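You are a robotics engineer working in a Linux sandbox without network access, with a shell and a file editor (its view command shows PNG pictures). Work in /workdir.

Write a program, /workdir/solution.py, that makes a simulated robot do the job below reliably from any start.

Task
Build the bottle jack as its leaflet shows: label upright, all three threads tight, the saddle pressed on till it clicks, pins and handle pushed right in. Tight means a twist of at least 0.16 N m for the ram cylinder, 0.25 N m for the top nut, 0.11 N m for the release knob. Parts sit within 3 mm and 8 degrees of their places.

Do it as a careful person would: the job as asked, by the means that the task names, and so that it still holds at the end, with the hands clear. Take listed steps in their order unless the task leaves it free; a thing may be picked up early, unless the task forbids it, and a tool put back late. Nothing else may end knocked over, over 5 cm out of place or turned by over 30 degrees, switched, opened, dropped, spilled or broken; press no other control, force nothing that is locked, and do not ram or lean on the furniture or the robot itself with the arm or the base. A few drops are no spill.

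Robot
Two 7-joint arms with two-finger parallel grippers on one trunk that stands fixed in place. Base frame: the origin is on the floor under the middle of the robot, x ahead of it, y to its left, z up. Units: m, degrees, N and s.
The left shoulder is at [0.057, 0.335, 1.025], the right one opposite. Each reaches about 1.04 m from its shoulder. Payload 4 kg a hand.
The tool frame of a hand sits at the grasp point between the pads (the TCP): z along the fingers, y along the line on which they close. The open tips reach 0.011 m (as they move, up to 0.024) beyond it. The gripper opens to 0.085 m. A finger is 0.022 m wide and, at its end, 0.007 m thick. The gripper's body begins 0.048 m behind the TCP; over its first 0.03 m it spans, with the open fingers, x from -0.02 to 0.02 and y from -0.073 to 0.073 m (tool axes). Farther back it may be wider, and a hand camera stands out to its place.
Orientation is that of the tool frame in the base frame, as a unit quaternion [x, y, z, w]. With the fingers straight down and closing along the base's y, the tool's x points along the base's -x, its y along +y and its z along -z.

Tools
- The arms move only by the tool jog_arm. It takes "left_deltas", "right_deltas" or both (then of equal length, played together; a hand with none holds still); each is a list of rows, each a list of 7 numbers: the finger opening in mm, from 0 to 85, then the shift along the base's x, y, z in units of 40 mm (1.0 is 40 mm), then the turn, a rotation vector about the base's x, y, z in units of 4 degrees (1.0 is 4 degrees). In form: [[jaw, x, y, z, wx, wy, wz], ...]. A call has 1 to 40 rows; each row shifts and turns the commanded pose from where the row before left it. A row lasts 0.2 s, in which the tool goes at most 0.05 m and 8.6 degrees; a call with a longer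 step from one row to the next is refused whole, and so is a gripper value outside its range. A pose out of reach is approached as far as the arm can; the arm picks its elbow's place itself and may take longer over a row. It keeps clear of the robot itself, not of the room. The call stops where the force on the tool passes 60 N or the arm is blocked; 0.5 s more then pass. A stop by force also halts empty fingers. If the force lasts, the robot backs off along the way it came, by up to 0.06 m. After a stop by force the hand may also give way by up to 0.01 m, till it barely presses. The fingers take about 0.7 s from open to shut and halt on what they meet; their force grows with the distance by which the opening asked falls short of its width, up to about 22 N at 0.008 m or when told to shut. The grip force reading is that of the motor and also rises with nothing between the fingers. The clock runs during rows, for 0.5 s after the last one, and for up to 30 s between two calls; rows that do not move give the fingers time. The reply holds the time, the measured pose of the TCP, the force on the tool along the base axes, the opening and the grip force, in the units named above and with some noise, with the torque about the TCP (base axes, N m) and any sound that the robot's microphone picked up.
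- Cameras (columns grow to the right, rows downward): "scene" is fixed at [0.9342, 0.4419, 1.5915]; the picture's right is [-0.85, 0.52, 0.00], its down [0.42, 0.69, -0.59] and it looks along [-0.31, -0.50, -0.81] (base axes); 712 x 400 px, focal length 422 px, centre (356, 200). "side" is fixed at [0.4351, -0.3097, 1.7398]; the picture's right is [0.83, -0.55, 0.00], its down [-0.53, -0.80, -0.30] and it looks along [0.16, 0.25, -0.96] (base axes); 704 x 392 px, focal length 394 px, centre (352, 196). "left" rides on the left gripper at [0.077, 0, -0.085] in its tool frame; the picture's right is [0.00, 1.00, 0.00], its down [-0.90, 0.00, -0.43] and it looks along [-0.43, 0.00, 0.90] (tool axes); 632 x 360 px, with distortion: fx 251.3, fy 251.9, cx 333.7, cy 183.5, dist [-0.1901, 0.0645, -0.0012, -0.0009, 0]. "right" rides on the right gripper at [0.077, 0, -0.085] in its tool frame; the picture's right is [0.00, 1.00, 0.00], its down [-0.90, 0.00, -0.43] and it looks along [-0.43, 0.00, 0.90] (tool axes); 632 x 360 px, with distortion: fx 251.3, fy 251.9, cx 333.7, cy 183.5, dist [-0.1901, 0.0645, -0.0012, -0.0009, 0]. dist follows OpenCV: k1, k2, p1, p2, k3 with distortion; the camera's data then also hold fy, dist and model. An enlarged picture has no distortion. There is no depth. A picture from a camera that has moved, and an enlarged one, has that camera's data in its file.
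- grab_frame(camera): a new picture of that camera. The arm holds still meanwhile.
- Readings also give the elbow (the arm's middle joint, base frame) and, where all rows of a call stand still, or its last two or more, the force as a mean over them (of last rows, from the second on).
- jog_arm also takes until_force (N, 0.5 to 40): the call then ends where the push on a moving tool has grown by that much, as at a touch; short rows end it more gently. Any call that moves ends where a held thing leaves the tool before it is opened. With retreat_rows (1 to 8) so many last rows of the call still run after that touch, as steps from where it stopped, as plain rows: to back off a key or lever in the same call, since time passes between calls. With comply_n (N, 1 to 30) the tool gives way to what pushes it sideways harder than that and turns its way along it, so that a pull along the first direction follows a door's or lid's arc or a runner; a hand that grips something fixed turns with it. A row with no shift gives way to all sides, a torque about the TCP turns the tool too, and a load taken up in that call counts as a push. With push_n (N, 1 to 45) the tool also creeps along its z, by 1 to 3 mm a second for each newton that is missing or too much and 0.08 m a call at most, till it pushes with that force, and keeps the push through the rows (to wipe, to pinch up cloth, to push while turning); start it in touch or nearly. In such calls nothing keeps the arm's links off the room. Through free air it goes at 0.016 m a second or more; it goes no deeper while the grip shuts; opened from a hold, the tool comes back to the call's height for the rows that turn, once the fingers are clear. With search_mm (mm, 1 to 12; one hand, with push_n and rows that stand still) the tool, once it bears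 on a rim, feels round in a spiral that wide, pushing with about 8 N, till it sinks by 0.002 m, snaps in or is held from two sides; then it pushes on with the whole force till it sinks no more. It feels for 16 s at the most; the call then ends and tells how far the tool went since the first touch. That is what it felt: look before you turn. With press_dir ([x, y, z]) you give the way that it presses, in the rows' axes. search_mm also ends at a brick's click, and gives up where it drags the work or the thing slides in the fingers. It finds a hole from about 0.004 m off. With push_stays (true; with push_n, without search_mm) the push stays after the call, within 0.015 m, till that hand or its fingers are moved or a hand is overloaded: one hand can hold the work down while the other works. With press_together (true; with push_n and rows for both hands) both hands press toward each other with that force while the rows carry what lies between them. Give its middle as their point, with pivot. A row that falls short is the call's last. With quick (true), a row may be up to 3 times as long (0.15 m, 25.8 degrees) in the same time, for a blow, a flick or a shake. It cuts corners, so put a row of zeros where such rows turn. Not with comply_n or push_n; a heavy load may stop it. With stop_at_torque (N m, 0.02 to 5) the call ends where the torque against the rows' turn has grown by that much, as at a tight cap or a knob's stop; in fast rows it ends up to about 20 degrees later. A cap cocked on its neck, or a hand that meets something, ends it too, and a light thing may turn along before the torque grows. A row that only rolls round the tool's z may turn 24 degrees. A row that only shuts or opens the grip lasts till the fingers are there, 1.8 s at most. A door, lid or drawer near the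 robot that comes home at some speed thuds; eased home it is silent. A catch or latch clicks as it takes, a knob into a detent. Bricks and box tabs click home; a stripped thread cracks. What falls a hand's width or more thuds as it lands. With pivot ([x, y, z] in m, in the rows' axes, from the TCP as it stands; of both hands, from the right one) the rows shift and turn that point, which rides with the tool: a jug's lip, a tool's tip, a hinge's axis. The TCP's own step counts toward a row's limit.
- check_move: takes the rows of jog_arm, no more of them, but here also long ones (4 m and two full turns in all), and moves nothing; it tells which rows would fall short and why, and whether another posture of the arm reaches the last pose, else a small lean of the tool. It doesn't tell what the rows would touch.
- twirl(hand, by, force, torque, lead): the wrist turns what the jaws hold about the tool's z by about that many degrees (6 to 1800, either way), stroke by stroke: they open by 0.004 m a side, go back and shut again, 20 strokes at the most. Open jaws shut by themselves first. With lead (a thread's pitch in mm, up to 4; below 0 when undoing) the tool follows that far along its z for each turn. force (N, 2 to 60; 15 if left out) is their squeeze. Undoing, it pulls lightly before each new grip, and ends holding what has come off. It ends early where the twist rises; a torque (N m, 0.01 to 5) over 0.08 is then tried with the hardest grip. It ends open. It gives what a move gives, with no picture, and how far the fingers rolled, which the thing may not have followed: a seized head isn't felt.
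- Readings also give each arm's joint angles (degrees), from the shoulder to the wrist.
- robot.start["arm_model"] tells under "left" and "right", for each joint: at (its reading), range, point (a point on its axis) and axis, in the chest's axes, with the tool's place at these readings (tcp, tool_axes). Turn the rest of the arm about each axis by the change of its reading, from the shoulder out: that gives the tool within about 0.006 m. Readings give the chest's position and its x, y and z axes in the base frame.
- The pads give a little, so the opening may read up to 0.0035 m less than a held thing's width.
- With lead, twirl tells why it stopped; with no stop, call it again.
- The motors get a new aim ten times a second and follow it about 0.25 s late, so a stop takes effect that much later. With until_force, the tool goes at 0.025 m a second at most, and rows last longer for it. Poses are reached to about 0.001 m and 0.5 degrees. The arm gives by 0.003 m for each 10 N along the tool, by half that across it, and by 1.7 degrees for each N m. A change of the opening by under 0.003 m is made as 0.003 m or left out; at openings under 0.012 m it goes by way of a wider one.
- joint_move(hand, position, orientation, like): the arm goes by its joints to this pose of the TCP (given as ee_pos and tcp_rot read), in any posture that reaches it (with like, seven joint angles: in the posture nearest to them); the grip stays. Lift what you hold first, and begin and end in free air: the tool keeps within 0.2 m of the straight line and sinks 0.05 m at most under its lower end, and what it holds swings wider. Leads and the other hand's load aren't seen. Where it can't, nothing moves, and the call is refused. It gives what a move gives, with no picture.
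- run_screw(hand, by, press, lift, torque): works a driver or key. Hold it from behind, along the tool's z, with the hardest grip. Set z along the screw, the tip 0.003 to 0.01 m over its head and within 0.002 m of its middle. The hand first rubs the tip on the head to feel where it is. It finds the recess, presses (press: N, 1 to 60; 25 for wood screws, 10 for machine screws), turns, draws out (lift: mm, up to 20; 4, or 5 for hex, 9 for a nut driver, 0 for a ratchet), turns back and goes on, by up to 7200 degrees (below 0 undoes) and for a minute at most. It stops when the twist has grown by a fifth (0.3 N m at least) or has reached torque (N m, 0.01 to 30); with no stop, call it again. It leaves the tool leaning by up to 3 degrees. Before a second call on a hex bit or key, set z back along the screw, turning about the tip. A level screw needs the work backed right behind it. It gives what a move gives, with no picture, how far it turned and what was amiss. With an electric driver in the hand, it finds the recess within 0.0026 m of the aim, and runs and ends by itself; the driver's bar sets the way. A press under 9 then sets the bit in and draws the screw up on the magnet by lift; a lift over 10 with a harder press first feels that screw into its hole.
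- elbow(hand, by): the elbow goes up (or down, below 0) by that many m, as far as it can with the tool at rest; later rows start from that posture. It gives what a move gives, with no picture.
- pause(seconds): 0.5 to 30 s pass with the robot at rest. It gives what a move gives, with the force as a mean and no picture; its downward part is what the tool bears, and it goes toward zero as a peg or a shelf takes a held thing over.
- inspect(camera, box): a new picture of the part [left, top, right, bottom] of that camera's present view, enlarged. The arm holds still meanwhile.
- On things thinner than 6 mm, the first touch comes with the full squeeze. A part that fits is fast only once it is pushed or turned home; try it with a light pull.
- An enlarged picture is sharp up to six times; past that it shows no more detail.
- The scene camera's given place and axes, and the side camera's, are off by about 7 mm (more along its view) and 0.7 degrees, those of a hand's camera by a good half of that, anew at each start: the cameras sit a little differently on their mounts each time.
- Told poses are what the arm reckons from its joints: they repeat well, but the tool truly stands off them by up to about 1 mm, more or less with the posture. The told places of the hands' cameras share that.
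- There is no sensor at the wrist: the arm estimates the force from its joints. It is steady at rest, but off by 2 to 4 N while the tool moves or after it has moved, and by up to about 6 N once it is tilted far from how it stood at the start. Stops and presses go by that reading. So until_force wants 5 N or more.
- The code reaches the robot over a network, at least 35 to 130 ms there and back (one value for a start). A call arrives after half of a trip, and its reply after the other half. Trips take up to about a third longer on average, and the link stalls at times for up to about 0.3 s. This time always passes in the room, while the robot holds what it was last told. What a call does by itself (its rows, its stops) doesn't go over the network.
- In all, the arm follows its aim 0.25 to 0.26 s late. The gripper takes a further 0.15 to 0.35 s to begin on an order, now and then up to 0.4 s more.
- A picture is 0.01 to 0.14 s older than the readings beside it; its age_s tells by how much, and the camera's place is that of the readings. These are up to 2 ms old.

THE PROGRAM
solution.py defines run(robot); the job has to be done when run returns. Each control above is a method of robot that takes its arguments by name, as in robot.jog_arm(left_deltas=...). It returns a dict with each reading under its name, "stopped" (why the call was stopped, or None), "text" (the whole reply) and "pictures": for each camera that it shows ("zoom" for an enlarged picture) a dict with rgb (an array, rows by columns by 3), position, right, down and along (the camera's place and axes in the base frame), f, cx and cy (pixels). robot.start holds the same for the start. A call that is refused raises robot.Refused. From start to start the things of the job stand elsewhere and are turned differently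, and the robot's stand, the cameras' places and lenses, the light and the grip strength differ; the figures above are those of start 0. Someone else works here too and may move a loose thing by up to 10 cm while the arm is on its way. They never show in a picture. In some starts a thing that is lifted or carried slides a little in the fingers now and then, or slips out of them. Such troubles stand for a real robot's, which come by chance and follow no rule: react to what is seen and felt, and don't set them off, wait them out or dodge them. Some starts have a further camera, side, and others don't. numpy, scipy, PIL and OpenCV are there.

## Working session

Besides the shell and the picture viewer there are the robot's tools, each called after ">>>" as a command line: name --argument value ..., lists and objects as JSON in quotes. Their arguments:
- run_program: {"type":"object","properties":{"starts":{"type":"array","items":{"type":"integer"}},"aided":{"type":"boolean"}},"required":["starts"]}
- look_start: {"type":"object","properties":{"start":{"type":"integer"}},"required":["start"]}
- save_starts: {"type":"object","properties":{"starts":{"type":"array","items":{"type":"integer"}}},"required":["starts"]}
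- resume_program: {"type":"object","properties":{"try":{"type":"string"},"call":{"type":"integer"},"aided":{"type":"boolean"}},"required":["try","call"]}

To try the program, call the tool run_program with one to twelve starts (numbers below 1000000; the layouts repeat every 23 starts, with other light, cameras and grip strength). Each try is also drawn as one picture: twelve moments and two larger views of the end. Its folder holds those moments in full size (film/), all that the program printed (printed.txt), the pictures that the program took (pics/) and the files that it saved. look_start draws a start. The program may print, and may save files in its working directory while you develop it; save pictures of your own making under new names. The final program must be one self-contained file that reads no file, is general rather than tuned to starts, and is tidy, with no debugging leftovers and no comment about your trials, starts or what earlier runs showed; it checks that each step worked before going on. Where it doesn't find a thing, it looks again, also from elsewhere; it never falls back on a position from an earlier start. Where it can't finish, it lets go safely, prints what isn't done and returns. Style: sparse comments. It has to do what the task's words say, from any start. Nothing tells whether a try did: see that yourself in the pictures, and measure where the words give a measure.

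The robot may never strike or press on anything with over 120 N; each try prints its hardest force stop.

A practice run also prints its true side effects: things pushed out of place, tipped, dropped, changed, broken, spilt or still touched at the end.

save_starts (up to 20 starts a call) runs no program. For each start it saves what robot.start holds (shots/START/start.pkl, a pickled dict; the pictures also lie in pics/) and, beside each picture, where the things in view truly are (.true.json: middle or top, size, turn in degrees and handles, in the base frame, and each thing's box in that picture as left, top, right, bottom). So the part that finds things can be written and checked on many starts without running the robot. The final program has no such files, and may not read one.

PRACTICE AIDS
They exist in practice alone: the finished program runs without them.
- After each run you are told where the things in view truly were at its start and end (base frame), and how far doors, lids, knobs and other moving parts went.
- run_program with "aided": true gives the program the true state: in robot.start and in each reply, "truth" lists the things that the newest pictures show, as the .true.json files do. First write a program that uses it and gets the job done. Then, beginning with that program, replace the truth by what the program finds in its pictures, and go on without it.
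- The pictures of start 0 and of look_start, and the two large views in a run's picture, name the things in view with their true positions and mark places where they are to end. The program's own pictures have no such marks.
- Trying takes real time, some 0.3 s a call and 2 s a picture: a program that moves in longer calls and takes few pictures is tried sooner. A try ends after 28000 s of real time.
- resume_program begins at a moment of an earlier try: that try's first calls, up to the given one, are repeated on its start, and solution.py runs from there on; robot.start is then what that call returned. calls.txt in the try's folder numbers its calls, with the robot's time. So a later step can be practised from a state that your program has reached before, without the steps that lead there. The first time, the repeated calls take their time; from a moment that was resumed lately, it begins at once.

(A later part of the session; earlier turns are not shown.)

>>> run_program --starts '[100,101,102,103,104,105,106,107,108,109,110,111]' --aided false

```text
start 100: the program ran to its end; ended at 1568 s after 735 calls; force stops 0; side effects: none; picture: runs/071_start100/film.png
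truly, at the start (base frame, m): tank o-ring middle [0.465, 0.191, 0.769], turned -96.0 degrees; oil tank middle [0.696, -0.006, 0.79], turned -179.0 degrees; jack ram middle [0.575, 0.276, 0.82], turned -96.0 degrees; wiper ring middle [0.487, 0.284, 0.769], turned -96.0 degrees; pump plunger middle [0.6, -0.177, 0.786], turned -88.0 degrees; pump lever middle [0.407, -0.05, 0.753], turned -65.0 degrees; clevis pin middle [0.479, -0.185, 0.775], turned -88.0 degrees; clevis pin middle [0.481, -0.243, 0.775], turned -88.0 degrees; jack handle middle [0.566, -0.309, 0.778], turned 2.0 degrees; ram cylinder middle [0.647, 0.382, 0.756], turned -12.0 degrees; top nut middle [0.557, 0.185, 0.771], turned -96.0 degrees; jack saddle middle [0.623, -0.107, 0.75], turned -88.0 degrees; release knob middle [0.68, -0.077, 0.753], turned -46.0 degrees; paste tin middle [0.559, 0.476, 0.749], turned -90.0 degrees; jack base middle [0.589, 0.01, 0.788], turned -90.0 degrees; gland bush middle [0.649, 0.476, 0.75], turned -90.0 degrees
truly, at the end (base frame, m): tank o-ring middle [0.599, 0.043, 0.761], turned 142.0 degrees; oil tank middle [0.598, 0.043, 0.813], turned -91.0 degrees; jack ram middle [0.599, 0.044, 0.83], turned -166.0 degrees; wiper ring middle [0.599, 0.044, 0.887], turned 147.0 degrees; pump plunger middle [0.599, -0.04, 0.796], turned -88.0 degrees; pump lever middle [0.6, -0.045, 0.826], turned -89.0 degrees; clevis pin middle [0.599, -0.01, 0.826], turned -89.0 degrees; clevis pin middle [0.6, -0.041, 0.824], turned -89.0 degrees; jack handle middle [0.602, -0.15, 0.819], turned -89.0 degrees; ram cylinder middle [0.599, 0.044, 0.815], turned 46.0 degrees; top nut middle [0.599, 0.044, 0.876], turned -111.0 degrees; jack saddle middle [0.599, 0.044,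 0.905], turned 62.0 degrees; release knob middle [0.556, 0.0, 0.771], turned -134.0 degrees; o-ring carton middle [0.459, 0.476, 0.75], turned -4.0 degrees; seal kit box left front ear middle [0.437, 0.637, 0.741], turned to -0.0 degrees (shut 90.0, open 0.0)
truly, parts that move: seal kit box left front ear turns from 90 (shut) to 0 (open) degrees: -0 at the start, -0 to -0 on the way, -0 at the end; seal kit box inner wall turns from 90 (shut) to 0 (open) degrees: -0 at the start, -0 to -0 on the way, -0 at the end

start 101: the program ran to its end; ended at 1556 s after 725 calls; force stops 0; side effects: none; picture: runs/071_start101/film.png
truly, at the start (base frame, m): tank o-ring middle [0.568, 0.179, 0.769], turned -83.0 degrees; oil tank middle [0.8, -0.076, 0.79], turned -170.0 degrees; jack ram middle [0.655, 0.288, 0.82], turned -83.0 degrees; wiper ring middle [0.568, 0.275, 0.769], turned -83.0 degrees; pump plunger middle [0.692, -0.244, 0.786], turned -83.0 degrees; pump lever middle [0.51, -0.097, 0.753], turned -106.0 degrees; clevis pin middle [0.572, -0.263, 0.775], turned -83.0 degrees; clevis pin middle [0.578, -0.32, 0.775], turned -83.0 degrees; jack handle middle [0.67, -0.379, 0.778], turned 7.0 degrees; ram cylinder middle [0.532, 0.083, 0.756], turned 18.0 degrees; top nut middle [0.659, 0.196, 0.771], turned -83.0 degrees; jack saddle middle [0.78, -0.148, 0.75], turned 180.0 degrees; release knob middle [0.581, -0.045, 0.753], turned -81.0 degrees; jack parts board middle [0.662, -0.314, 0.759], turned -83.0 degrees; jack parts board middle [0.654, 0.236, 0.755], turned -83.0 degrees; o-ring carton middle [0.559, 0.426, 0.75], turned -4.0 degrees
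truly, at the end (base frame, m): tank o-ring middle [0.667, -0.022, 0.761], turned 160.0 degrees; oil tank middle [0.666, -0.022, 0.813], turned -87.0 degrees; jack ram middle [0.667, -0.022, 0.83], turned -39.0 degrees; wiper ring middle [0.667, -0.022, 0.887], turned 155.0 degrees; pump plunger middle [0.672, -0.106, 0.796], turned -84.0 degrees; pump lever middle [0.673, -0.11, 0.826], turned -85.0 degrees; clevis pin middle [0.671, -0.076, 0.826], turned -85.0 degrees; clevis pin middle [0.673, -0.106, 0.824], turned -85.0 degrees; jack handle middle [0.683, -0.215, 0.819], turned -85.0 degrees; ram cylinder middle [0.667, -0.022, 0.815], turned 67.0 degrees; top nut middle [0.667, -0.022, 0.876], turned 126.0 degrees; jack saddle middle [0.667, -0.022, 0.905], turned -102.0 degrees; release knob middle [0.627, -0.068, 0.771], turned 134.0 degrees
truly, parts that move: seal kit box left front ear turns from 90 (shut) to 0 (open) degrees: -0 at the start, -0 to -0 on the way, -0 at the end; seal kit box left side turns from 90 (shut) to 0 (open) degrees: 0 at the start, 0 to 0 on the way, 0 at the end; seal kit box front wall turns from 90 (shut) to 0 (open) degrees: -0 at the start, -0 to -0 on the way, -0 at the end

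start 102: the program ran to its end; ended at 1682 s after 794 calls; force stops 0; side effects: none; picture: runs/071_start102/film.png
truly, at the start (base frame, m): tank o-ring middle [0.627, 0.148, 0.769], turned -90.0 degrees; oil tank middle [0.807, 0.235, 0.808], turned -90.0 degrees; jack ram middle [0.727, 0.245, 0.82], turned -90.0 degrees; wiper ring middle [0.64, 0.243, 0.769], turned -90.0 degrees; pump plunger middle [0.701, -0.24, 0.786], turned -93.0 degrees; pump lever middle [0.54, -0.082, 0.753], turned -113.0 degrees; clevis pin middle [0.58, -0.238, 0.775], turned -93.0 degrees; clevis pin middle [0.577, -0.296, 0.775], turned -93.0 degrees; jack handle middle [0.657, -0.369, 0.778], turned -3.0 degrees; ram cylinder middle [0.694, 0.336, 0.755], turned 48.0 degrees; top nut middle [0.478, 0.051, 0.753], turned -165.0 degrees; jack saddle middle [0.837, -0.126, 0.75], turned -139.0 degrees; release knob middle [0.849, -0.217, 0.753], turned -115.0 degrees; jack base middle [0.689, -0.04, 0.788], turned -90.0 degrees; o-ring carton middle [0.559, 0.426, 0.75], turned -4.0 degrees; jack parts board middle [0.66, -0.304, 0.759], turned -93.0 degrees
truly, at the end (base frame, m): tank o-ring middle [0.666, -0.019, 0.761], turned 162.0 degrees; oil tank middle [0.666, -0.018, 0.813], turned -88.0 degrees; jack ram middle [0.666, -0.019, 0.83], turned 167.0 degrees; wiper ring middle [0.666, -0.019, 0.887], turned -171.0 degrees; pump plunger middle [0.675, -0.103, 0.796], turned -83.0 degrees; pump lever middle [0.676, -0.107, 0.826], turned -83.0 degrees; clevis pin middle [0.672, -0.073, 0.826], turned -83.0 degrees; clevis pin middle [0.676, -0.103, 0.824], turned -83.0 degrees; jack handle middle [0.689, -0.211, 0.819], turned -83.0 degrees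; ram cylinder middle [0.666, -0.019, 0.815], turned 111.0 degrees; top nut middle [0.666, -0.019, 0.876], turned -98.0 degrees; jack saddle middle [0.666, -0.019, 0.905], turned -57.0 degrees; release knob middle [0.628, -0.067, 0.771], turned 166.0 degrees
truly, parts that move: seal kit box left front ear turns from 90 (shut) to 0 (open) degrees: -0 at the start, -0 to -0 on the way, -0 at the end; seal kit box left side turns from 90 (shut) to 0 (open) degrees: 0 at the start, 0 to 0 on the way, 0 at the end; seal kit box front wall turns from 90 (shut) to 0 (open) degrees: -0 at the start, -0 to -0 on the way, -0 at the end; seal kit box inner wall turns from 90 (shut) to 0 (open) degrees: -0 at the start, -0 to -0 on the way, -0 at the end; seal kit box wall top turns from 90 (shut) to 0 (open) degrees: -0 at the start, -0 to -0 on the way, -0 at the end

start 103: the program ran to its end; ended at 1408 s after 636 calls; force stops 0; side effects: none; picture: runs/071_start103/film.png
truly, at the start (base frame, m): tank o-ring middle [0.487, 0.054, 0.769], turned -93.0 degrees; oil tank middle [0.657, 0.282, 0.79], turned -170.0 degrees; jack ram middle [0.592, 0.146, 0.82], turned -93.0 degrees; wiper ring middle [0.505, 0.148, 0.769], turned -93.0 degrees; pump plunger middle [0.611, -0.296, 0.786], turned -85.0 degrees; pump lever middle [0.553, -0.336, 0.771], turned -85.0 degrees; clevis pin middle [0.491, -0.311, 0.775], turned -85.0 degrees; clevis pin middle [0.496, -0.369, 0.775], turned -85.0 degrees; jack handle middle [0.586, -0.429, 0.778], turned 5.0 degrees; ram cylinder middle [0.762, -0.132, 0.756], turned 113.0 degrees; top nut middle [0.478, -0.072, 0.753], turned -84.0 degrees; jack saddle middle [0.671, -0.29, 0.758], turned -85.0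 degrees; release knob middle [0.438, -0.184, 0.753], turned 152.0 degrees; jack parts board middle [0.582, 0.094, 0.755], turned -93.0 degrees; jack parts board middle [0.58, -0.365, 0.759], turned -85.0 degrees; jack base middle [0.639, -0.09, 0.788], turned -90.0 degrees
truly, at the end (base frame, m): tank o-ring middle [0.649, -0.056, 0.761], turned -67.0 degrees; oil tank middle [0.649, -0.056, 0.813], turned -93.0 degrees; jack ram middle [0.649, -0.056, 0.83], turned 62.0 degrees; wiper ring middle [0.649, -0.056, 0.887], turned 167.0 degrees; pump plunger middle [0.649, -0.14, 0.796], turned -89.0 degrees; pump lever middle [0.649, -0.144, 0.826], turned -89.0 degrees; clevis pin middle [0.649, -0.11, 0.826], turned -89.0 degrees; clevis pin middle [0.649, -0.14, 0.824], turned -89.0 degrees; jack handle middle [0.651, -0.25, 0.819], turned -89.0 degrees; ram cylinder middle [0.649, -0.056, 0.815], turned 171.0 degrees; top nut middle [0.649, -0.056, 0.876], turned 135.0 degrees; jack saddle middle [0.649, -0.056, 0.905], turned 135.0 degrees; release knob middle [0.606, -0.1, 0.771], turned -116.0 degrees; seal kit box left front ear middle [0.487, 0.537, 0.741], turned to -0.0 degrees (shut 90.0, open 0.0); o-ring carton middle [0.509, 0.376, 0.75], turned -4.0 degrees
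truly, parts that move: seal kit box left front ear turns from 90 (shut) to 0 (open) degrees: -0 at the start, -0 to -0 on the way, -0 at the end; seal kit box right front ear turns from 90 (shut) to 0 (open) degrees: -0 at the start, -0 to -0 on the way, -0 at the end; seal kit box left side turns from 90 (shut) to 0 (open) degrees: 0 at the start, 0 to 0 on the way, 0 at the end; seal kit box front wall turns from 90 (shut) to 0 (open) degrees: -0 at the start, -0 to -0 on the way, -0 at the end; seal kit box inner wall turns from 90 (shut) to 0 (open) degrees: -0 at the start, -0 to -0 on the way, -0 at the end

start 104: the program ran to its end; ended at 1013 s after 503 calls; force stops 0; side effects: bj tank on the floor; kit rings was pushed out of place; picture: runs/071_start104/film.png
truly, at the start (base frame, m): tank o-ring middle [0.592, 0.126, 0.769], turned -93.0 degrees; oil tank middle [0.739, 0.338, 0.79], turned 142.0 degrees; jack ram middle [0.697, 0.218, 0.82], turned -93.0 degrees; wiper ring middle [0.609, 0.22, 0.769], turned -93.0 degrees; pump plunger middle [0.729, -0.221, 0.786], turned -84.0 degrees; pump lever middle [0.559, -0.043, 0.753], turned 136.0 degrees; clevis pin middle [0.609, -0.237, 0.775], turned -84.0 degrees; clevis pin middle [0.615, -0.295, 0.775], turned -84.0 degrees; jack handle middle [0.705, -0.354, 0.778], turned 6.0 degrees; ram cylinder middle [0.776, 0.114, 0.805], turned -93.0 degrees; top nut middle [0.81, -0.008, 0.753], turned 68.0 degrees; jack saddle middle [0.852, -0.148, 0.75], turned -2.0 degrees; release knob middle [0.581, -0.117, 0.753], turned 13.0 degrees; jack base middle [0.689, -0.04, 0.788], turned -90.0 degrees; jack parts board middle [0.686, 0.167, 0.755], turned -93.0 degrees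; o-ring carton middle [0.559, 0.426, 0.75], turned -4.0 degrees
truly, at the end (base frame, m): tank o-ring middle [0.674, -0.026, 0.761], turned 179.0 degrees; oil tank middle [1.075, -0.205, 0.028], turned -24.0 degrees; jack ram middle [0.697, 0.218, 0.82], turned -93.0 degrees; wiper ring middle [0.609, 0.22, 0.769], turned -93.0 degrees; pump plunger middle [0.729, -0.221, 0.786], turned -84.0 degrees; pump lever middle [0.559, -0.043, 0.753], turned 136.0 degrees; clevis pin middle [0.609, -0.237, 0.775], turned -84.0 degrees; clevis pin middle [0.615, -0.295, 0.775], turned -84.0 degrees; jack handle middle [0.705, -0.354, 0.778], turned 6.0 degrees; ram cylinder middle [0.674, -0.027, 0.815], turned -97.0 degrees; top nut middle [0.81, -0.008, 0.753], turned 68.0 degrees; jack saddle middle [0.852, -0.148, 0.75], turned -2.0 degrees; release knob middle [0.637, -0.075, 0.771], turned -6.0 degrees; o-ring carton middle [0.502, 0.451, 0.75], turned 13.0 degrees
truly, parts that move: seal kit box left front ear turns from 90 (shut) to 0 (open) degrees: -0 at the start, -0.3 to -0 on the way, -0.3 at the end; seal kit box right front ear turns from 90 (shut) to 0 (open) degrees: -0 at the start, -0 to -0 on the way, -0 at the end; seal kit box left side turns from 90 (shut) to 0 (open) degrees: 0 at the start, 0 to 0 on the way, 0 at the end; seal kit box front wall turns from 90 (shut) to 0 (open) degrees: -0 at the start, -0 to -0 on the way, -0 at the end; seal kit box inner wall turns from 90 (shut) to 0 (open) degrees: -0 at the start, -0 to -0 on the way, -0 at the end
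oil tank: the oil tank is no longer in the fingers
Stopped because the oil tank is nowhere to be seen. Not done: oil tank, ram, top nut, wiper ring, saddle, plunger, lever, post pin, plunger pin, handle

start 105: the program ran to its end; ended at 2798 s after 1812 calls; force stops 0; side effects: none; picture: runs/071_start105/film.png
truly, at the start (base frame, m): tank o-ring middle [0.48, 0.11, 0.769], turned -96.0 degrees; oil tank middle [0.708, -0.022, 0.79], turned -56.0 degrees; jack ram middle [0.59, 0.195, 0.82], turned -96.0 degrees; wiper ring middle [0.503, 0.203, 0.769], turned -96.0 degrees; pump plunger middle [0.595, -0.306, 0.786], turned -101.0 degrees; pump lever middle [0.378, -0.069, 0.753], turned -80.0 degrees; clevis pin middle [0.475, -0.286, 0.775], turned -101.0 degrees; clevis pin middle [0.463, -0.343, 0.775], turned -101.0 degrees; jack handle middle [0.531, -0.426, 0.778], turned -12.0 degrees; ram cylinder middle [0.717, -0.137, 0.756], turned -93.0 degrees; top nut middle [0.572, 0.105, 0.771], turned -96.0 degrees; jack saddle middle [0.653, -0.318, 0.758], turned -101.0 degrees; release knob middle [0.591, -0.21, 0.753], turned 169.0 degrees; jack parts board middle [0.544, -0.363, 0.759], turned -101.0 degrees; jack parts board middle [0.577, 0.144, 0.755], turned -96.0 degrees; jack base middle [0.589, -0.09, 0.788], turned -90.0 degrees
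truly, at the end (base frame, m): tank o-ring middle [0.599, -0.057, 0.761], turned 157.0 degrees; oil tank middle [0.599, -0.056, 0.813], turned -90.0 degrees; jack ram middle [0.599, -0.056, 0.83], turned 19.0 degrees; wiper ring middle [0.599, -0.056, 0.887], turned -146.0 degrees; pump plunger middle [0.599, -0.141, 0.796], turned -89.0 degrees; pump lever middle [0.6, -0.145, 0.826], turned -89.0 degrees; clevis pin middle [0.6, -0.11, 0.826], turned -89.0 degrees; clevis pin middle [0.6, -0.141, 0.824], turned -89.0 degrees; jack handle middle [0.603, -0.25, 0.819], turned -89.0 degrees; ram cylinder middle [0.599, -0.056, 0.815], turned -95.0 degrees; top nut middle [0.599, -0.056, 0.876], turned 129.0 degrees; jack saddle middle [0.599, -0.056, 0.905], turned -74.0 degrees; release knob middle [0.556, -0.101, 0.771], turned -40.0 degrees; seal kit box left front ear middle [0.437, 0.537, 0.741], turned to -0.0 degrees (shut 90.0, open 0.0); o-ring carton middle [0.459, 0.376, 0.75], turned -4.0 degrees; seal kit box left side middle [0.437, 0.644, 0.741], turned to 0.0 degrees (shut 90.0, open 0.0)
truly, parts that move: seal kit box left front ear turns from 90 (shut) to 0 (open) degrees: -0 at the start, -0 to -0 on the way, -0 at the end; seal kit box left side turns from 90 (shut) to 0 (open) degrees: 0 at the start, 0 to 0 on the way, 0 at the end; seal kit box inner wall turns from 90 (shut) to 0 (open) degrees: -0 at the start, -0 to -0 on the way, -0 at the end
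ram cylinder: the ram cylinder is not where it was seen
lever: the lever does not go in
lever: the lever does not go in
lever: the lever is no longer in the fingers

start 106: the program ran to its end; ended at 1408 s after 652 calls; force stops 0; side effects: none; picture: runs/071_start106/film.png
truly, at the start (base frame, m): tank o-ring middle [0.53, 0.159, 0.769], turned -90.0 degrees; oil tank middle [0.697, 0.04, 0.79], turned -44.0 degrees; jack ram middle [0.63, 0.255, 0.82], turned -90.0 degrees; wiper ring middle [0.542, 0.254, 0.769], turned -90.0 degrees; pump plunger middle [0.575, -0.228, 0.786], turned -92.0 degrees; pump lever middle [0.395, 0.041, 0.753], turned 146.0 degrees; clevis pin middle [0.453, -0.227, 0.775], turned -92.0 degrees; clevis pin middle [0.451, -0.285, 0.775], turned -92.0 degrees; jack handle middle [0.532, -0.357, 0.778], turned -2.0 degrees; ram cylinder middle [0.706, -0.113, 0.756], turned -48.0 degrees; top nut middle [0.47, -0.123, 0.753], turned -128.0 degrees; jack saddle middle [0.635, -0.23, 0.758], turned -92.0 degrees; release knob middle [0.62, -0.142, 0.753], turned 12.0 degrees; jack parts board middle [0.622, 0.203, 0.755], turned -90.0 degrees; jack parts board middle [0.534, -0.292, 0.759], turned -92.0 degrees; o-ring carton middle [0.459, 0.426, 0.75], turned -4.0 degrees
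truly, at the end (base frame, m): tank o-ring middle [0.598, -0.006, 0.761], turned 174.0 degrees; oil tank middle [0.599, -0.007, 0.813], turned -90.0 degrees; jack ram middle [0.599, -0.006, 0.83], turned -61.0 degrees; wiper ring middle [0.599, -0.006, 0.887], turned 103.0 degrees; pump plunger middle [0.599, -0.09, 0.796], turned -88.0 degrees; pump lever middle [0.6, -0.094, 0.826], turned -88.0 degrees; clevis pin middle [0.599, -0.06, 0.826], turned -89.0 degrees; clevis pin middle [0.6, -0.09, 0.824], turned -88.0 degrees; jack handle middle [0.603, -0.2, 0.819], turned -88.0 degrees; ram cylinder middle [0.599, -0.006, 0.815], turned 91.0 degrees; top nut middle [0.599, -0.006, 0.876], turned 180.0 degrees; jack saddle middle [0.599, -0.006, 0.905], turned -70.0 degrees; release knob middle [0.556, -0.05, 0.771], turned -99.0 degrees; o-ring carton middle [0.459, 0.426, 0.75], turned -4.0 degrees; seal kit box left front ear middle [0.437, 0.587, 0.741], turned to -0.0 degrees (shut 90.0, open 0.0); jack parts board middle [0.534, -0.292, 0.759], turned -92.0 degrees
truly, parts that move: seal kit box left front ear turns from 90 (shut) to 0 (open) degrees: -0 at the start, -0 to -0 on the way, -0 at the end; seal kit box front wall turns from 90 (shut) to 0 (open) degrees: -0 at the start, -0 to -0 on the way, -0 at the end; seal kit box left side turns from 90 (shut) to 0 (open) degrees: 0 at the start, 0 to 0 on the way, 0 at the end; seal kit box right front ear turns from 90 (shut) to 0 (open) degrees: -0 at the start, -0 to -0 on the way, -0 at the end; seal kit box inner wall turns from 90 (shut) to 0 (open) degrees: -0 at the start, -0 to -0 on the way, -0 at the end

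start 107: the program ran to its end; ended at 1552 s after 784 calls; force stops 0; side effects: none; picture: runs/071_start107/film.png
truly, at the start (base frame, m): tank o-ring middle [0.433, 0.105, 0.769], turned -110.0 degrees; oil tank middle [0.632, 0.126, 0.808], turned -110.0 degrees; jack ram middle [0.56, 0.162, 0.82], turned -110.0 degrees; wiper ring middle [0.476, 0.19, 0.769], turned -110.0 degrees; pump plunger middle [0.568, -0.295, 0.786], turned -84.0 degrees; pump lever middle [0.413, -0.138, 0.753], turned -103.0 degrees; clevis pin middle [0.448, -0.311, 0.775], turned -84.0 degrees; clevis pin middle [0.453, -0.369, 0.775], turned -84.0 degrees; jack handle middle [0.543, -0.429, 0.778], turned 6.0 degrees; ram cylinder middle [0.477, -0.17, 0.756], turned -79.0 degrees; top nut middle [0.725, -0.148, 0.753], turned -79.0 degrees; jack saddle middle [0.628, -0.289, 0.758], turned -84.0 degrees; release knob middle [0.719, -0.255, 0.753], turned 142.0 degrees; jack parts board middle [0.537, -0.365, 0.759], turned -84.0 degrees; jack parts board middle [0.534, 0.116, 0.755], turned -110.0 degrees; o-ring carton middle [0.459, 0.326, 0.75], turned -4.0 degrees
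truly, at the end (base frame, m): tank o-ring middle [0.598, -0.106, 0.761], turned 98.0 degrees; oil tank middle [0.597, -0.106, 0.813], turned -91.0 degrees; jack ram middle [0.598, -0.106, 0.83], turned -1.0 degrees; wiper ring middle [0.598, -0.106, 0.887], turned 161.0 degrees; pump plunger middle [0.599, -0.189, 0.796], turned -88.0 degrees; pump lever middle [0.598, -0.194, 0.826], turned -90.0 degrees; clevis pin middle [0.598, -0.16, 0.826], turned -89.0 degrees; clevis pin middle [0.599, -0.19, 0.824], turned -90.0 degrees; jack handle middle [0.599, -0.299, 0.819], turned -90.0 degrees; ram cylinder middle [0.598, -0.106, 0.815], turned 147.0 degrees; top nut middle [0.598, -0.106, 0.876], turned -109.0 degrees; jack saddle middle [0.598, -0.106, 0.905], turned -44.0 degrees; release knob middle [0.555, -0.15, 0.771], turned 174.0 degrees; seal kit box left front ear middle [0.437, 0.487, 0.741], turned to -0.0 degrees (shut 90.0, open 0.0); seal kit box left side middle [0.437, 0.594, 0.741], turned to 0.0 degrees (shut 90.0, open 0.0); o-ring carton middle [0.459, 0.326, 0.75], turned -4.0 degrees
truly, parts that move: seal kit box left front ear turns from 90 (shut) to 0 (open) degrees: -0 at the start, -0 to -0 on the way, -0 at the end; seal kit box left side turns from 90 (shut) to 0 (open) degrees: 0 at the start, 0 to 0 on the way, 0 at the end; seal kit box inner wall turns from 90 (shut) to 0 (open) degrees: -0 at the start, -0 to -0 on the way, -0 at the end
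ram cylinder: the base is not where it was seen
handle: the handle does not go right in

start 108: the program ran to its end; ended at 1400 s after 652 calls; force stops 0; side effects: none; picture: runs/071_start108/film.png
truly, at the start (base frame, m): tank o-ring middle [0.582, 0.121, 0.769], turned -95.0 degrees; oil tank middle [0.695, 0.33, 0.79], turned -152.0 degrees; jack ram middle [0.689, 0.21, 0.82], turned -95.0 degrees; wiper ring middle [0.601, 0.215, 0.769], turned -95.0 degrees; pump plunger middle [0.68, -0.214, 0.786], turned -84.0 degrees; pump lever middle [0.622, -0.254, 0.771], turned -84.0 degrees; clevis pin middle [0.559, -0.231, 0.775], turned -84.0 degrees; clevis pin middle [0.566, -0.288, 0.775], turned -84.0 degrees; jack handle middle [0.656, -0.348, 0.778], turned 6.0 degrees; ram cylinder middle [0.575, -0.028, 0.756], turned 120.0 degrees; top nut middle [0.674, 0.119, 0.771], turned -95.0 degrees; jack saddle middle [0.781, -0.098, 0.75], turned 13.0 degrees; release knob middle [0.833, -0.172, 0.753], turned 51.0 degrees; jack parts board middle [0.677, 0.158, 0.755], turned -95.0 degrees; jack parts board middle [0.649, -0.283, 0.759], turned -84.0 degrees; o-ring carton middle [0.559, 0.426, 0.75], turned -4.0 degrees
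truly, at the end (base frame, m): tank o-ring middle [0.679, -0.038, 0.761], turned 175.0 degrees; oil tank middle [0.678, -0.038, 0.813], turned -86.0 degrees; jack ram middle [0.679, -0.038, 0.83], turned -57.0 degrees; wiper ring middle [0.678, -0.038, 0.887], turned -129.0 degrees; pump plunger middle [0.684, -0.122, 0.796], turned -85.0 degrees; pump lever middle [0.685, -0.126, 0.826], turned -86.0 degrees; clevis pin middle [0.682, -0.092, 0.826], turned -86.0 degrees; clevis pin middle [0.685, -0.122, 0.824], turned -86.0 degrees; jack handle middle [0.692, -0.231, 0.819], turned -86.0 degrees; ram cylinder middle [0.678, -0.038, 0.815], turned 154.0 degrees; top nut middle [0.678, -0.038, 0.876], turned 131.0 degrees; jack saddle middle [0.679, -0.038, 0.905], turned 46.0 degrees; release knob middle [0.638, -0.085, 0.771], turned 46.0 degrees
truly, parts that move: seal kit box left front ear turns from 90 (shut) to 0 (open) degrees: -0 at the start, -0 to -0 on the way, -0 at the end; seal kit box right front ear turns from 90 (shut) to 0 (open) degrees: -0 at the start, -0 to -0 on the way, -0 at the end; seal kit box left side turns from 90 (shut) to 0 (open) degrees: 0 at the start, 0 to 0 on the way, 0 at the end; seal kit box front wall turns from 90 (shut) to 0 (open) degrees: -0 at the start, -0 to -0 on the way, -0 at the end; seal kit box inner wall turns from 90 (shut) to 0 (open) degrees: -0 at the start, -0 to -0 on the way, -0 at the end

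start 109: the program ran to its end; ended at 1614 s after 831 calls; force stops 0; side effects: none; picture: runs/071_start109/film.png
truly, at the start (base frame, m): tank o-ring middle [0.55, 0.137, 0.769], turned -100.0 degrees; oil tank middle [0.64, 0.332, 0.79], turned -92.0 degrees; jack ram middle [0.665, 0.215, 0.82], turned -100.0 degrees; wiper ring middle [0.578, 0.229, 0.769], turned -100.0 degrees; pump plunger middle [0.586, -0.219, 0.786], turned -79.0 degrees; pump lever middle [0.532, -0.264, 0.771], turned -79.0 degrees; clevis pin middle [0.467, -0.246, 0.775], turned -79.0 degrees; clevis pin middle [0.478, -0.303, 0.775], turned -79.0 degrees; jack handle middle [0.573, -0.355, 0.778], turned 11.0 degrees; ram cylinder middle [0.736, -0.034, 0.756], turned -91.0 degrees; top nut middle [0.548, 0.334, 0.753], turned -85.0 degrees; jack saddle middle [0.645, -0.208, 0.758], turned -79.0 degrees; release knob middle [0.506, -0.002, 0.753], turned -163.0 degrees; jack parts board middle [0.648, 0.165, 0.755], turned -100.0 degrees; jack parts board middle [0.561, -0.291, 0.759], turned -79.0 degrees; jack base middle [0.639, -0.04, 0.788], turned -90.0 degrees
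truly, at the end (base frame, m): tank o-ring middle [0.649, -0.006, 0.761], turned 155.0 degrees; oil tank middle [0.648, -0.006, 0.813], turned -90.0 degrees; jack ram middle [0.649, -0.007, 0.83], turned -45.0 degrees; wiper ring middle [0.649, -0.006, 0.887], turned 124.0 degrees; pump plunger middle [0.649, -0.09, 0.796], turned -90.0 degrees; pump lever middle [0.65, -0.095, 0.826], turned -90.0 degrees; clevis pin middle [0.574, -0.086, 0.747], turned -20.0 degrees; clevis pin middle [0.478, -0.303, 0.775], turned -79.0 degrees; jack handle middle [0.573, -0.355, 0.778], turned 11.0 degrees; ram cylinder middle [0.649, -0.006, 0.815], turned -175.0 degrees; top nut middle [0.649, -0.006, 0.876], turned -173.0 degrees; jack saddle middle [0.649, -0.007, 0.905], turned 21.0 degrees; release knob middle [0.606, -0.05, 0.771], turned -100.0 degrees; o-ring carton middle [0.509, 0.426, 0.75], turned -4.0 degrees; seal kit box left front ear middle [0.487, 0.587, 0.741], turned to -0.0 degrees (shut 90.0, open 0.0)
truly, parts that move: seal kit box left front ear turns from 90 (shut) to 0 (open) degrees: -0 at the start, -0 to -0 on the way, -0 at the end; seal kit box inner wall turns from 90 (shut) to 0 (open) degrees: -0 at the start, -0 to -0 on the way, -0 at the end
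lever: the lever is no longer in the fingers
post pin: the post pin is no longer in the fingers
post pin: there is no way to take the post pin to its place
post pin: there is no way to take the post pin to its place
post pin: there is no way to take the post pin to its place
post pin: there is no way to take the post pin to its place
post pin: there is no way to take the post pin to its place
post pin: there is no way to take the post pin to its place
post pin: there is no way to take the post pin to its place
Stopped because the post pin could not be fitted. Not done: post pin, plunger pin, handle

start 110: the program ran to its end; ended at 1657 s after 800 calls; force stops 0; side effects: none; picture: runs/071_start110/film.png
truly, at the start (base frame, m): tank o-ring middle [0.566, 0.042, 0.769], turned -86.0 degrees; oil tank middle [0.552, 0.285, 0.79], turned 4.0 degrees; jack ram middle [0.659, 0.146, 0.82], turned -86.0 degrees; wiper ring middle [0.571, 0.138, 0.769], turned -86.0 degrees; pump plunger middle [0.663, -0.245, 0.786], turned -101.0 degrees; pump lever middle [0.75, -0.101, 0.753], turned -75.0 degrees; clevis pin middle [0.543, -0.225, 0.775], turned -101.0 degrees; clevis pin middle [0.532, -0.282, 0.775], turned -101.0 degrees; jack handle middle [0.6, -0.365, 0.778], turned -11.0 degrees; ram cylinder middle [0.712, 0.235, 0.756], turned -7.0 degrees; top nut middle [0.657, 0.054, 0.771], turned -86.0 degrees; jack saddle middle [0.722, -0.257, 0.758], turned -101.0 degrees; release knob middle [0.79, -0.333, 0.753], turned 72.0 degrees; jack parts board middle [0.655, 0.094, 0.755], turned -86.0 degrees; o-ring carton middle [0.509, 0.376, 0.75], turned -4.0 degrees; paste tin middle [0.609, 0.376, 0.749], turned -90.0 degrees
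truly, at the end (base frame, m): tank o-ring middle [0.652, -0.057, 0.761], turned -70.0 degrees; oil tank middle [0.65, -0.057, 0.813], turned -92.0 degrees; jack ram middle [0.651, -0.057, 0.83], turned 162.0 degrees; wiper ring middle [0.651, -0.057, 0.887], turned 177.0 degrees; pump plunger middle [0.647, -0.141, 0.796], turned -91.0 degrees; pump lever middle [0.647, -0.146, 0.826], turned -92.0 degrees; clevis pin middle [0.648, -0.111, 0.826], turned -92.0 degrees; clevis pin middle [0.648, -0.141, 0.824], turned -92.0 degrees; jack handle middle [0.644, -0.251, 0.819], turned -92.0 degrees; ram cylinder middle [0.651, -0.057, 0.815], turned 146.0 degrees; top nut middle [0.651, -0.057, 0.876], turned 117.0 degrees; jack saddle middle [0.651, -0.057, 0.905], turned -93.0 degrees; release knob middle [0.606, -0.099, 0.771], turned 95.0 degrees; seal kit box left front ear middle [0.487, 0.537, 0.741], turned to -0.0 degrees (shut 90.0, open 0.0); o-ring carton middle [0.509, 0.376, 0.75], turned -4.0 degrees
truly, parts that move: seal kit box left front ear turns from 90 (shut) to 0 (open) degrees: -0 at the start, -0 to -0 on the way, -0 at the end; seal kit box left side turns from 90 (shut) to 0 (open) degrees: 0 at the start, 0 to 0 on the way, 0 at the end; seal kit box front wall turns from 90 (shut) to 0 (open) degrees: -0 at the start, -0 to -0 on the way, -0 at the end; seal kit box right front ear turns from 90 (shut) to 0 (open) degrees: -0 at the start, -0 to -0 on the way, -0 at the end; seal kit box inner wall turns from 90 (shut) to 0 (open) degrees: -0 at the start, -0 to -0 on the way, -0 at the end
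handle: the handle is no longer in the fingers

start 111: the program ran to its end; ended at 1402 s after 643 calls; force stops 0; side effects: none; picture: runs/071_start111/film.png
truly, at the start (base frame, m): tank o-ring middle [0.502, 0.16, 0.769], turned -85.0 degrees; oil tank middle [0.688, -0.046, 0.79], turned 0.0 degrees; jack ram middle [0.594, 0.265, 0.82], turned -85.0 degrees; wiper ring middle [0.506, 0.256, 0.769], turned -85.0 degrees; pump plunger middle [0.635, -0.22, 0.786], turned -119.0 degrees; pump lever middle [0.489, -0.049, 0.753], turned -76.0 degrees; clevis pin middle [0.526, -0.165, 0.775], turned -119.0 degrees; clevis pin middle [0.498, -0.215, 0.775], turned -119.0 degrees; jack handle middle [0.539, -0.316, 0.778], turned -29.0 degrees; ram cylinder middle [0.388, 0.134, 0.756], turned -73.0 degrees; top nut middle [0.506, 0.388, 0.753], turned -39.0 degrees; jack saddle middle [0.687, -0.248, 0.758], turned -119.0 degrees; release knob middle [0.717, 0.073, 0.753], turned -33.0 degrees; jack base middle [0.589, 0.01, 0.788], turned -90.0 degrees; jack parts board middle [0.57, -0.259, 0.759], turned -119.0 degrees; jack parts board middle [0.59, 0.213, 0.755], turned -85.0 degrees
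truly, at the end (base frame, m): tank o-ring middle [0.6, 0.044, 0.761], turned 154.0 degrees; oil tank middle [0.599, 0.044, 0.813], turned -90.0 degrees; jack ram middle [0.599, 0.044, 0.83], turned -60.0 degrees; wiper ring middle [0.599, 0.044, 0.887], turned 163.0 degrees; pump plunger middle [0.599, -0.04, 0.796], turned -89.0 degrees; pump lever middle [0.6, -0.044, 0.826], turned -89.0 degrees; clevis pin middle [0.599, -0.01, 0.826], turned -89.0 degrees; clevis pin middle [0.6, -0.04, 0.824], turned -89.0 degrees; jack handle middle [0.602, -0.15, 0.819], turned -89.0 degrees; ram cylinder middle [0.599, 0.044, 0.815], turned -90.0 degrees; top nut middle [0.599, 0.044, 0.876], turned -171.0 degrees; jack saddle middle [0.599, 0.044, 0.905], turned -45.0 degrees; release knob middle [0.556, 0.0, 0.771], turned 23.0 degrees; o-ring carton middle [0.459, 0.476, 0.75], turned -4.0 degrees; seal kit box left front ear middle [0.437, 0.637, 0.741], turned to -0.0 degrees (shut 90.0, open 0.0)
truly, parts that move: seal kit box left front ear turns from 90 (shut) to 0 (open) degrees: -0 at the start, -0 to -0 on the way, -0 at the end; seal kit box inner wall turns from 90 (shut) to 0 (open) degrees: -0 at the start, -0 to -0 on the way, -0 at the end
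```

```bash
cd /workdir && cp solution.py /workdir/final_071.py && ls runs/071_start104 && head -5 runs/071_start104/calls.txt | cut -c1-300 && grep -n "left the tool\|thud\|heard" runs/071_start104/calls.txt | cut -c1-300 | head
```

```text
calls.txt
film
film.png
pics
printed.txt
solution.py
1 1.0 s jog_arm
2 1.8 s jog_arm
3 1.9 s inspect
4 3.4 s jog_arm
5 3.5 s inspect
```

View /workdir/runs/071_start104/film.png

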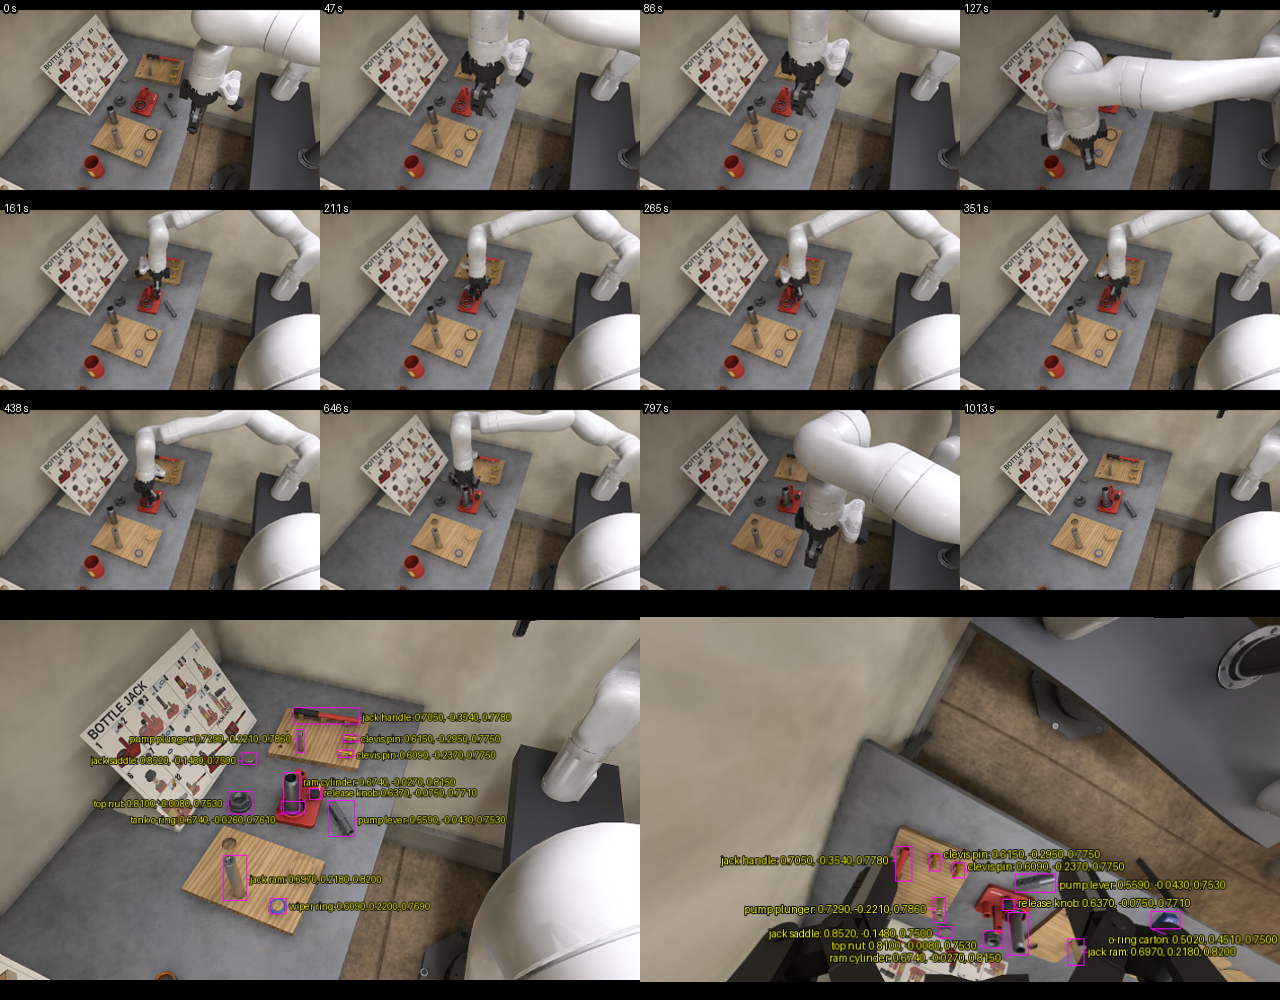

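```bash
cd /workdir && awk '$2>700 && $2<830' runs/071_start104/calls.txt | grep -v inspect | head -70; ls runs/071_start104/pics | wc -l; ls runs/071_start104/pics | head -8; cat src/90_dev.py
```

```text
288 701.1 s joint_move
289 703.8 s joint_move
290 705.6 s jog_arm
291 708.6 s joint_move
292 711.5 s joint_move
293 714.5 s joint_move
294 717.4 s joint_move
295 720.4 s joint_move
296 723.4 s joint_move
297 726.3 s joint_move
298 727.7 s jog_arm
321 756.1 s joint_move
322 756.9 s jog_arm
323 759.2 s joint_move
324 760.0 s jog_arm
357 801.4 s joint_move
358 802.2 s jog_arm
359 804.3 s joint_move
360 805.1 s jog_arm
526
000_left.json
000_left.png
000_right.json
000_right.png
000_scene.json
000_scene.png
000_side.json
000_side.png


# ---------------------------------------------------------------- DEV ONLY
import pickle, time, traceback
exec_truth = None
class Dev:
    truth = {}; calls = 0; clock = 0; rec = []; t0 = time.time(); log = None; troubles = []
def say(*a):
    Dev.log = Dev.log or open("log.txt", "w")
    print(f"{Dev.calls:4d} {Dev.clock:5.0f}", *a, file=Dev.log, flush=True)
class Spy:
    def __init__(s, r): s.r = r; s.start = r.start; s.Refused = r.Refused
    def __getattr__(s, n):
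        f = getattr(s.r, n)
        def g(**k):
            out = f(**k); Dev.calls += 1; Dev.clock = out.get("clock", Dev.clock)
            tr = out.get("truth")
            if tr is not None and n == "inspect": Dev.now = tr["things"] if isinstance(tr, dict) else tr
            heard = re.findall(r"heard[^\n]*", out["text"])
            if "out of reach" in out["text"] or "short" in out["text"]: say("  SHORT", n, re.findall(r"[^\n]*(?:out of reach|short)[^\n]{0,200}", out["text"]))
            if n == "twirl": say("  twirl", re.findall(r"rolled: \S+|stopped: [^\n]{0,70}", out["text"]), np.round(out[k["hand"] + "_ee_pos"], 4), out[k["hand"] + "_ft_torque"])
            elif out["stopped"] or heard: say("  ", n, re.sub(r"the force on the tool changed by as much as was asked", "touch", out["stopped"] or "")[:90], heard, [out.get(h + "_contact_force") for h in ("left", "right") if h + "_deltas" in k])
            return out
        return g
Dev.now = []; Dev.limit = 6
def err(thing, T):
    c = apply(T, thing.shape.centre); ts = [t for t in Dev.now if t["name"] == NAMES.get(thing.name, thing.name)]
    if not ts: return ""
    t = min(ts, key=lambda t: norm(c - t["centre"])); return f"e{np.round((c - t['centre']) * 1000, 1)} y{t['yaw']:.0f} t{t['tilt']}"
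def v3(v): return str(np.round(np.array(v) * 1000, 1))
def wrapm(cls, name):
    def deco(g):
        f = getattr(cls, name); setattr(cls, name, lambda *a, **k: g(f, *a, **k))
    return deco
_fit = fit; Dev.fits = []
def fit(shape, T, views, give, others=(), spreads=COARSE):
    f = _fit(shape, T, views, give, others, spreads); Dev.fits.append(f); return f
def scores():
    s = [round(float(f.score), 2) for f in Dev.fits]; Dev.fits = []; return f"s{s[0]}/{max(s)}x{len(s)}" if s else ""
def keep(kind, **k): Dev.rec.append(dict(kind=kind, call=Dev.calls, truth=Dev.now, **k))
def state(b): return {n: (t.T, t.fitted) for n, t in b.things.items()}
@wrapm(Arm, "enlarge")
def _(f, arm, *a):
    v = f(arm, *a); Dev.rec.append(dict(kind="shot", call=Dev.calls, truth=Dev.now, f=v.f, centre=v.centre, T=v.T, tool=arm.T, opening=arm.opening, white=v.white, arm=arm.name)); return v
@wrapm(Arm, "overlook")
def _(f, arm, *a):
    v = f(arm, *a); keep("mosaic", png=cv2.imencode(".png", v.rgb)[1], blank=np.packbits(v.blank), f=v.f, centre=v.centre, T=v.T, tool=arm.T, white=v.white); return v
@wrapm(Arm, "calibrate")
def _(f, arm):
    ok = f(arm); d = inv(MOUNT) @ arm.mount; say("calibrate", arm.name, ok, v3(pos(d)), np.degrees(rotvec(d)).round(2)); return ok
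@wrapm(Bench, "appraise")
def _(f, b, thing, T, views, spreads, *a, **k):
    r = f(b, thing, T, views, spreads, *a, **k); Dev.app.append((len(spreads), float(r.score))); return r
Dev.app = []
@wrapm(Bench, "identify")
def _(f, b, thing, cands, *a):
    Dev.app = []; ok = f(b, thing, cands, *a); Dev.fits = []
    say(" identify", thing.name, round(ok, 2), "askew" * (len(a) > 4), "rough", sorted([round(s, 2) for n, s in Dev.app if n == 3], reverse=True)[:4], "zoom", [round(s, 2) for n, s in Dev.app if n == 4], (v3(thing.centre) + f" yaw {yaw_of(thing.T):.0f} t{angle(thing.T[:3, 2], Z):.0f} " + err(thing, thing.T)) if ok else ""); return ok
@wrapm(Bench, "survey")
def _(f, b, arms, due, *a):
    t = time.time(); keep("survey", state=state(b), due=due.name); f(b, arms, due, *a); say(f"survey {time.time() - t:.0f}s missing", [t.name for t in b.things.values() if t.T is None])
@wrapm(Bench, "spot")
def _(f, b, arm, thing):
    T = thing.T; Dev.fits = []; keep("spot", state=state(b), name=thing.name)
    try: f(b, arm, thing)
    finally: say(" spot", thing.name, scores(), "" if thing.T is None else "moved " + v3(thing.centre - apply(T, thing.shape.centre)) + " " + err(thing, thing.T))
@wrapm(Bench, "spot_base")
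def _(f, b, arm, *a):
    T = b.base.T; Dev.fits = []; keep("base", state=state(b))
    try: f(b, arm, *a)
    finally: say("  base", scores(), "moved", v3(pos(b.base.T) - pos(T)), f"yaw {yaw_of(b.base.T):.1f}", err(b.base, b.base.T))
@wrapm(Bench, "spot_load")
def _(f, b, arm, view):
    H = arm.held; Dev.fits = []; keep("load", state=state(b), name=arm.load.name, held=H); ok = f(b, arm, view); p = arm.load
    say("  load", p.name, ok, scores(), "slid", v3(apply(arm.held - H, p.shape.centre)), np.degrees(rotvec(arm.held @ inv(H))).round(1), err(p, arm.T @ arm.held)); return ok
@wrapm(Bench, "spot_place")
def _(f, b, arm):
    P = f(b, arm)
    if P is not None: d = inv(b.base.T @ arm.load.goal) @ P; say("  place", scores(), v3(pos(P) - pos(b.base.T @ arm.load.goal)), np.degrees(rotvec(d)).round(1))
    return P
@wrapm(Bench, "height")
def _(f, b, part, arm, around, *a):
    Dev.fits = []; keep("height", state=state(b), name=part.name, around=around); h = f(b, part, arm, around, *a); say(" height", part.name, h and round(h, 1), scores(), err(part, part.T)); return h
@wrapm(Job, "plan")
def _(f, job, part):
    t = time.time(); m = f(job, part); tl = lambda T: round(angle(T[:3, 2], -Z))
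    say(f"PLAN {part.name} {'to goal' if m.end.target is not None else 'to stop ' + v3(pos(m.end.T))} {m.pick.arm.name} tilt {tl(m.pick.tool)}/{tl(m.place.tool)} w{m.pick.hold.width} cost {m.total:.1f} {time.time() - t:.0f}s"); return m
@wrapm(Job, "squeeze")
def _(f, job, arm, part, hold):
    Dev.grips = []
    try: f(job, arm, part, hold)
    finally: say("  squeeze", Dev.grips, "F", arm.force, "off", v3(pos(inv(arm.T) @ arm.aim)))
Dev.grips = []
@wrapm(Arm, "grip")
def _(f, arm, o):
    f(arm, o); Dev.grips.append((round(float(o), 1), round(arm.opening, 1), arm.squeeze))
RESUME = None
ARM = ("mount", "white", "jaw", "held", "hold", "engaged")
def dump(job, part):
    b = job.bench; s = Dev.start
    d = dict(start={k: s[k] for k in ("arm_model", "chest position", "chest axes")}, lens={a.name: {**a.lens, "rgb": a.lens["rgb"].shape} for a in job.arms},
             arms=[{k: getattr(a, k) for k in ("mount", "white", "jaw", "aim")} for a in job.arms], origin=b.origin, surveys=job.surveys, part=part.name, call=Dev.calls,
             things={n: {k: v for k, v in vars(t).items() if k in ("T", "fitted", "misses", "either_end", "offered", "doubted", "askew", "last")} for n, t in b.things.items()})
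    pickle.dump(d, open(f"state_{Dev.calls}.pkl", "wb"))
@wrapm(Job, "install")
def _(f, job, part):
    if Dev.skip and Dev.skip != part.name: return
    Dev.skip = None; say("INSTALL", part.name); f(job, part); Dev.done.append(part.name)
@wrapm(Job, "plan")
def _(f, job, part):
    dump(job, part); return f(job, part)
@wrapm(Job, "finish")
def _(f, job, part):
    dump(job, part); say(" finish"); return f(job, part)
@wrapm(Job, "survey")
def _(f, job, part):
    dump(job, part); return f(job, part)
Dev.skip = None; Dev.done = []
def make(robot):
    spy = Spy(robot)
    if not RESUME: Dev.start = spy.start; return Job(spy)
    import base64; d = pickle.loads(base64.b64decode(RESUME)); Dev.skip, Dev.calls = d["part"], d["call"]
    Dev.start = spy.start = {**robot.start, **d["start"], "pictures": {n: {**l, "rgb": np.zeros(l["rgb"], np.uint8)} for n, l in d["lens"].items()}}
    job = Job(spy); job.prepare = lambda: None; job.surveys, job.bench.origin = d["surveys"], d["origin"]
    for a, v in zip(job.arms, d["arms"]): vars(a).update(v)
    for n, v in d["things"].items(): vars(job.bench.things[n]).update(v)
    return job
EXPERIMENT = None
@wrapm(Job, "let_go")
def _(f, job, arm):
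    p = arm.load; L = inv(job.bench.base.T @ p.goal) @ arm.T @ arm.held; say("  let go at", v3(pos(L)), "F", arm.force); f(job, arm)
@wrapm(Arm, "glide")
def _(f, arm, legs, *a):
    ok = f(arm, legs, *a)
    if len(legs) == 5 and not ok and arm.load: say("   stuck at", v3(pos(inv(Dev.job.bench.base.T @ arm.load.goal) @ arm.T @ arm.held)), "entry", arm.load.entry)
    return ok
@wrapm(Job, "__init__")
def _(f, job, robot): Dev.job = job; f(job, robot)
@wrapm(Arm, "bear")
def _(f, arm, way, force, *k):
    a = arm.T; trace = []; mv = arm.move; F0 = arm.force
    def move(*x): r = mv(*x); trace.append(f"{np.round((pos(arm.T) - pos(a)) * 1000, 1).tolist()}{np.round(arm.force - F0).astype(int).tolist()}".replace(", ", " ")); return r
    arm.move = move
    try: return f(arm, way, force, *k)
    finally: del arm.move; say("  bear", force, np.round(k, 1), len(trace), "click" * arm.clicked, *trace[::-1][:2][::-1]); say("   trace", *trace)
@wrapm(Job, "press")
def _(f, job, part, *a):
    r = f(job, part, *a); say(" press", part.name, a[1], round(r[1], 1)); return r
_label = label_pose
def label_pose(T, views, others):
    r = _label(T, views, others); say("  label", round(yaw_of(r[0])), r[0][2, 2] > 0, r[1]); return r
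_print = print
def print(*a, **k):
    if "file" not in k:
        say("!!", *a); Dev.troubles.append(a); _print(Dev.calls, *a)
        if len(Dev.troubles) == Dev.limit: raise KeyboardInterrupt
        return
    _print(*a, **k)
def run(robot):
    np.set_printoptions(suppress=True, linewidth=200)
    try: (EXPERIMENT or Job.run)(make(robot))
    except KeyboardInterrupt: pass
    except Exception: _print(traceback.format_exc()[-250:]); say(traceback.format_exc())
    pickle.dump(Dev.rec, open("rec.pkl", "wb")); _print(f"done {len(Dev.done)} calls {Dev.calls} clock {Dev.clock:.0f} real {time.time() - Dev.t0:.0f}")
```

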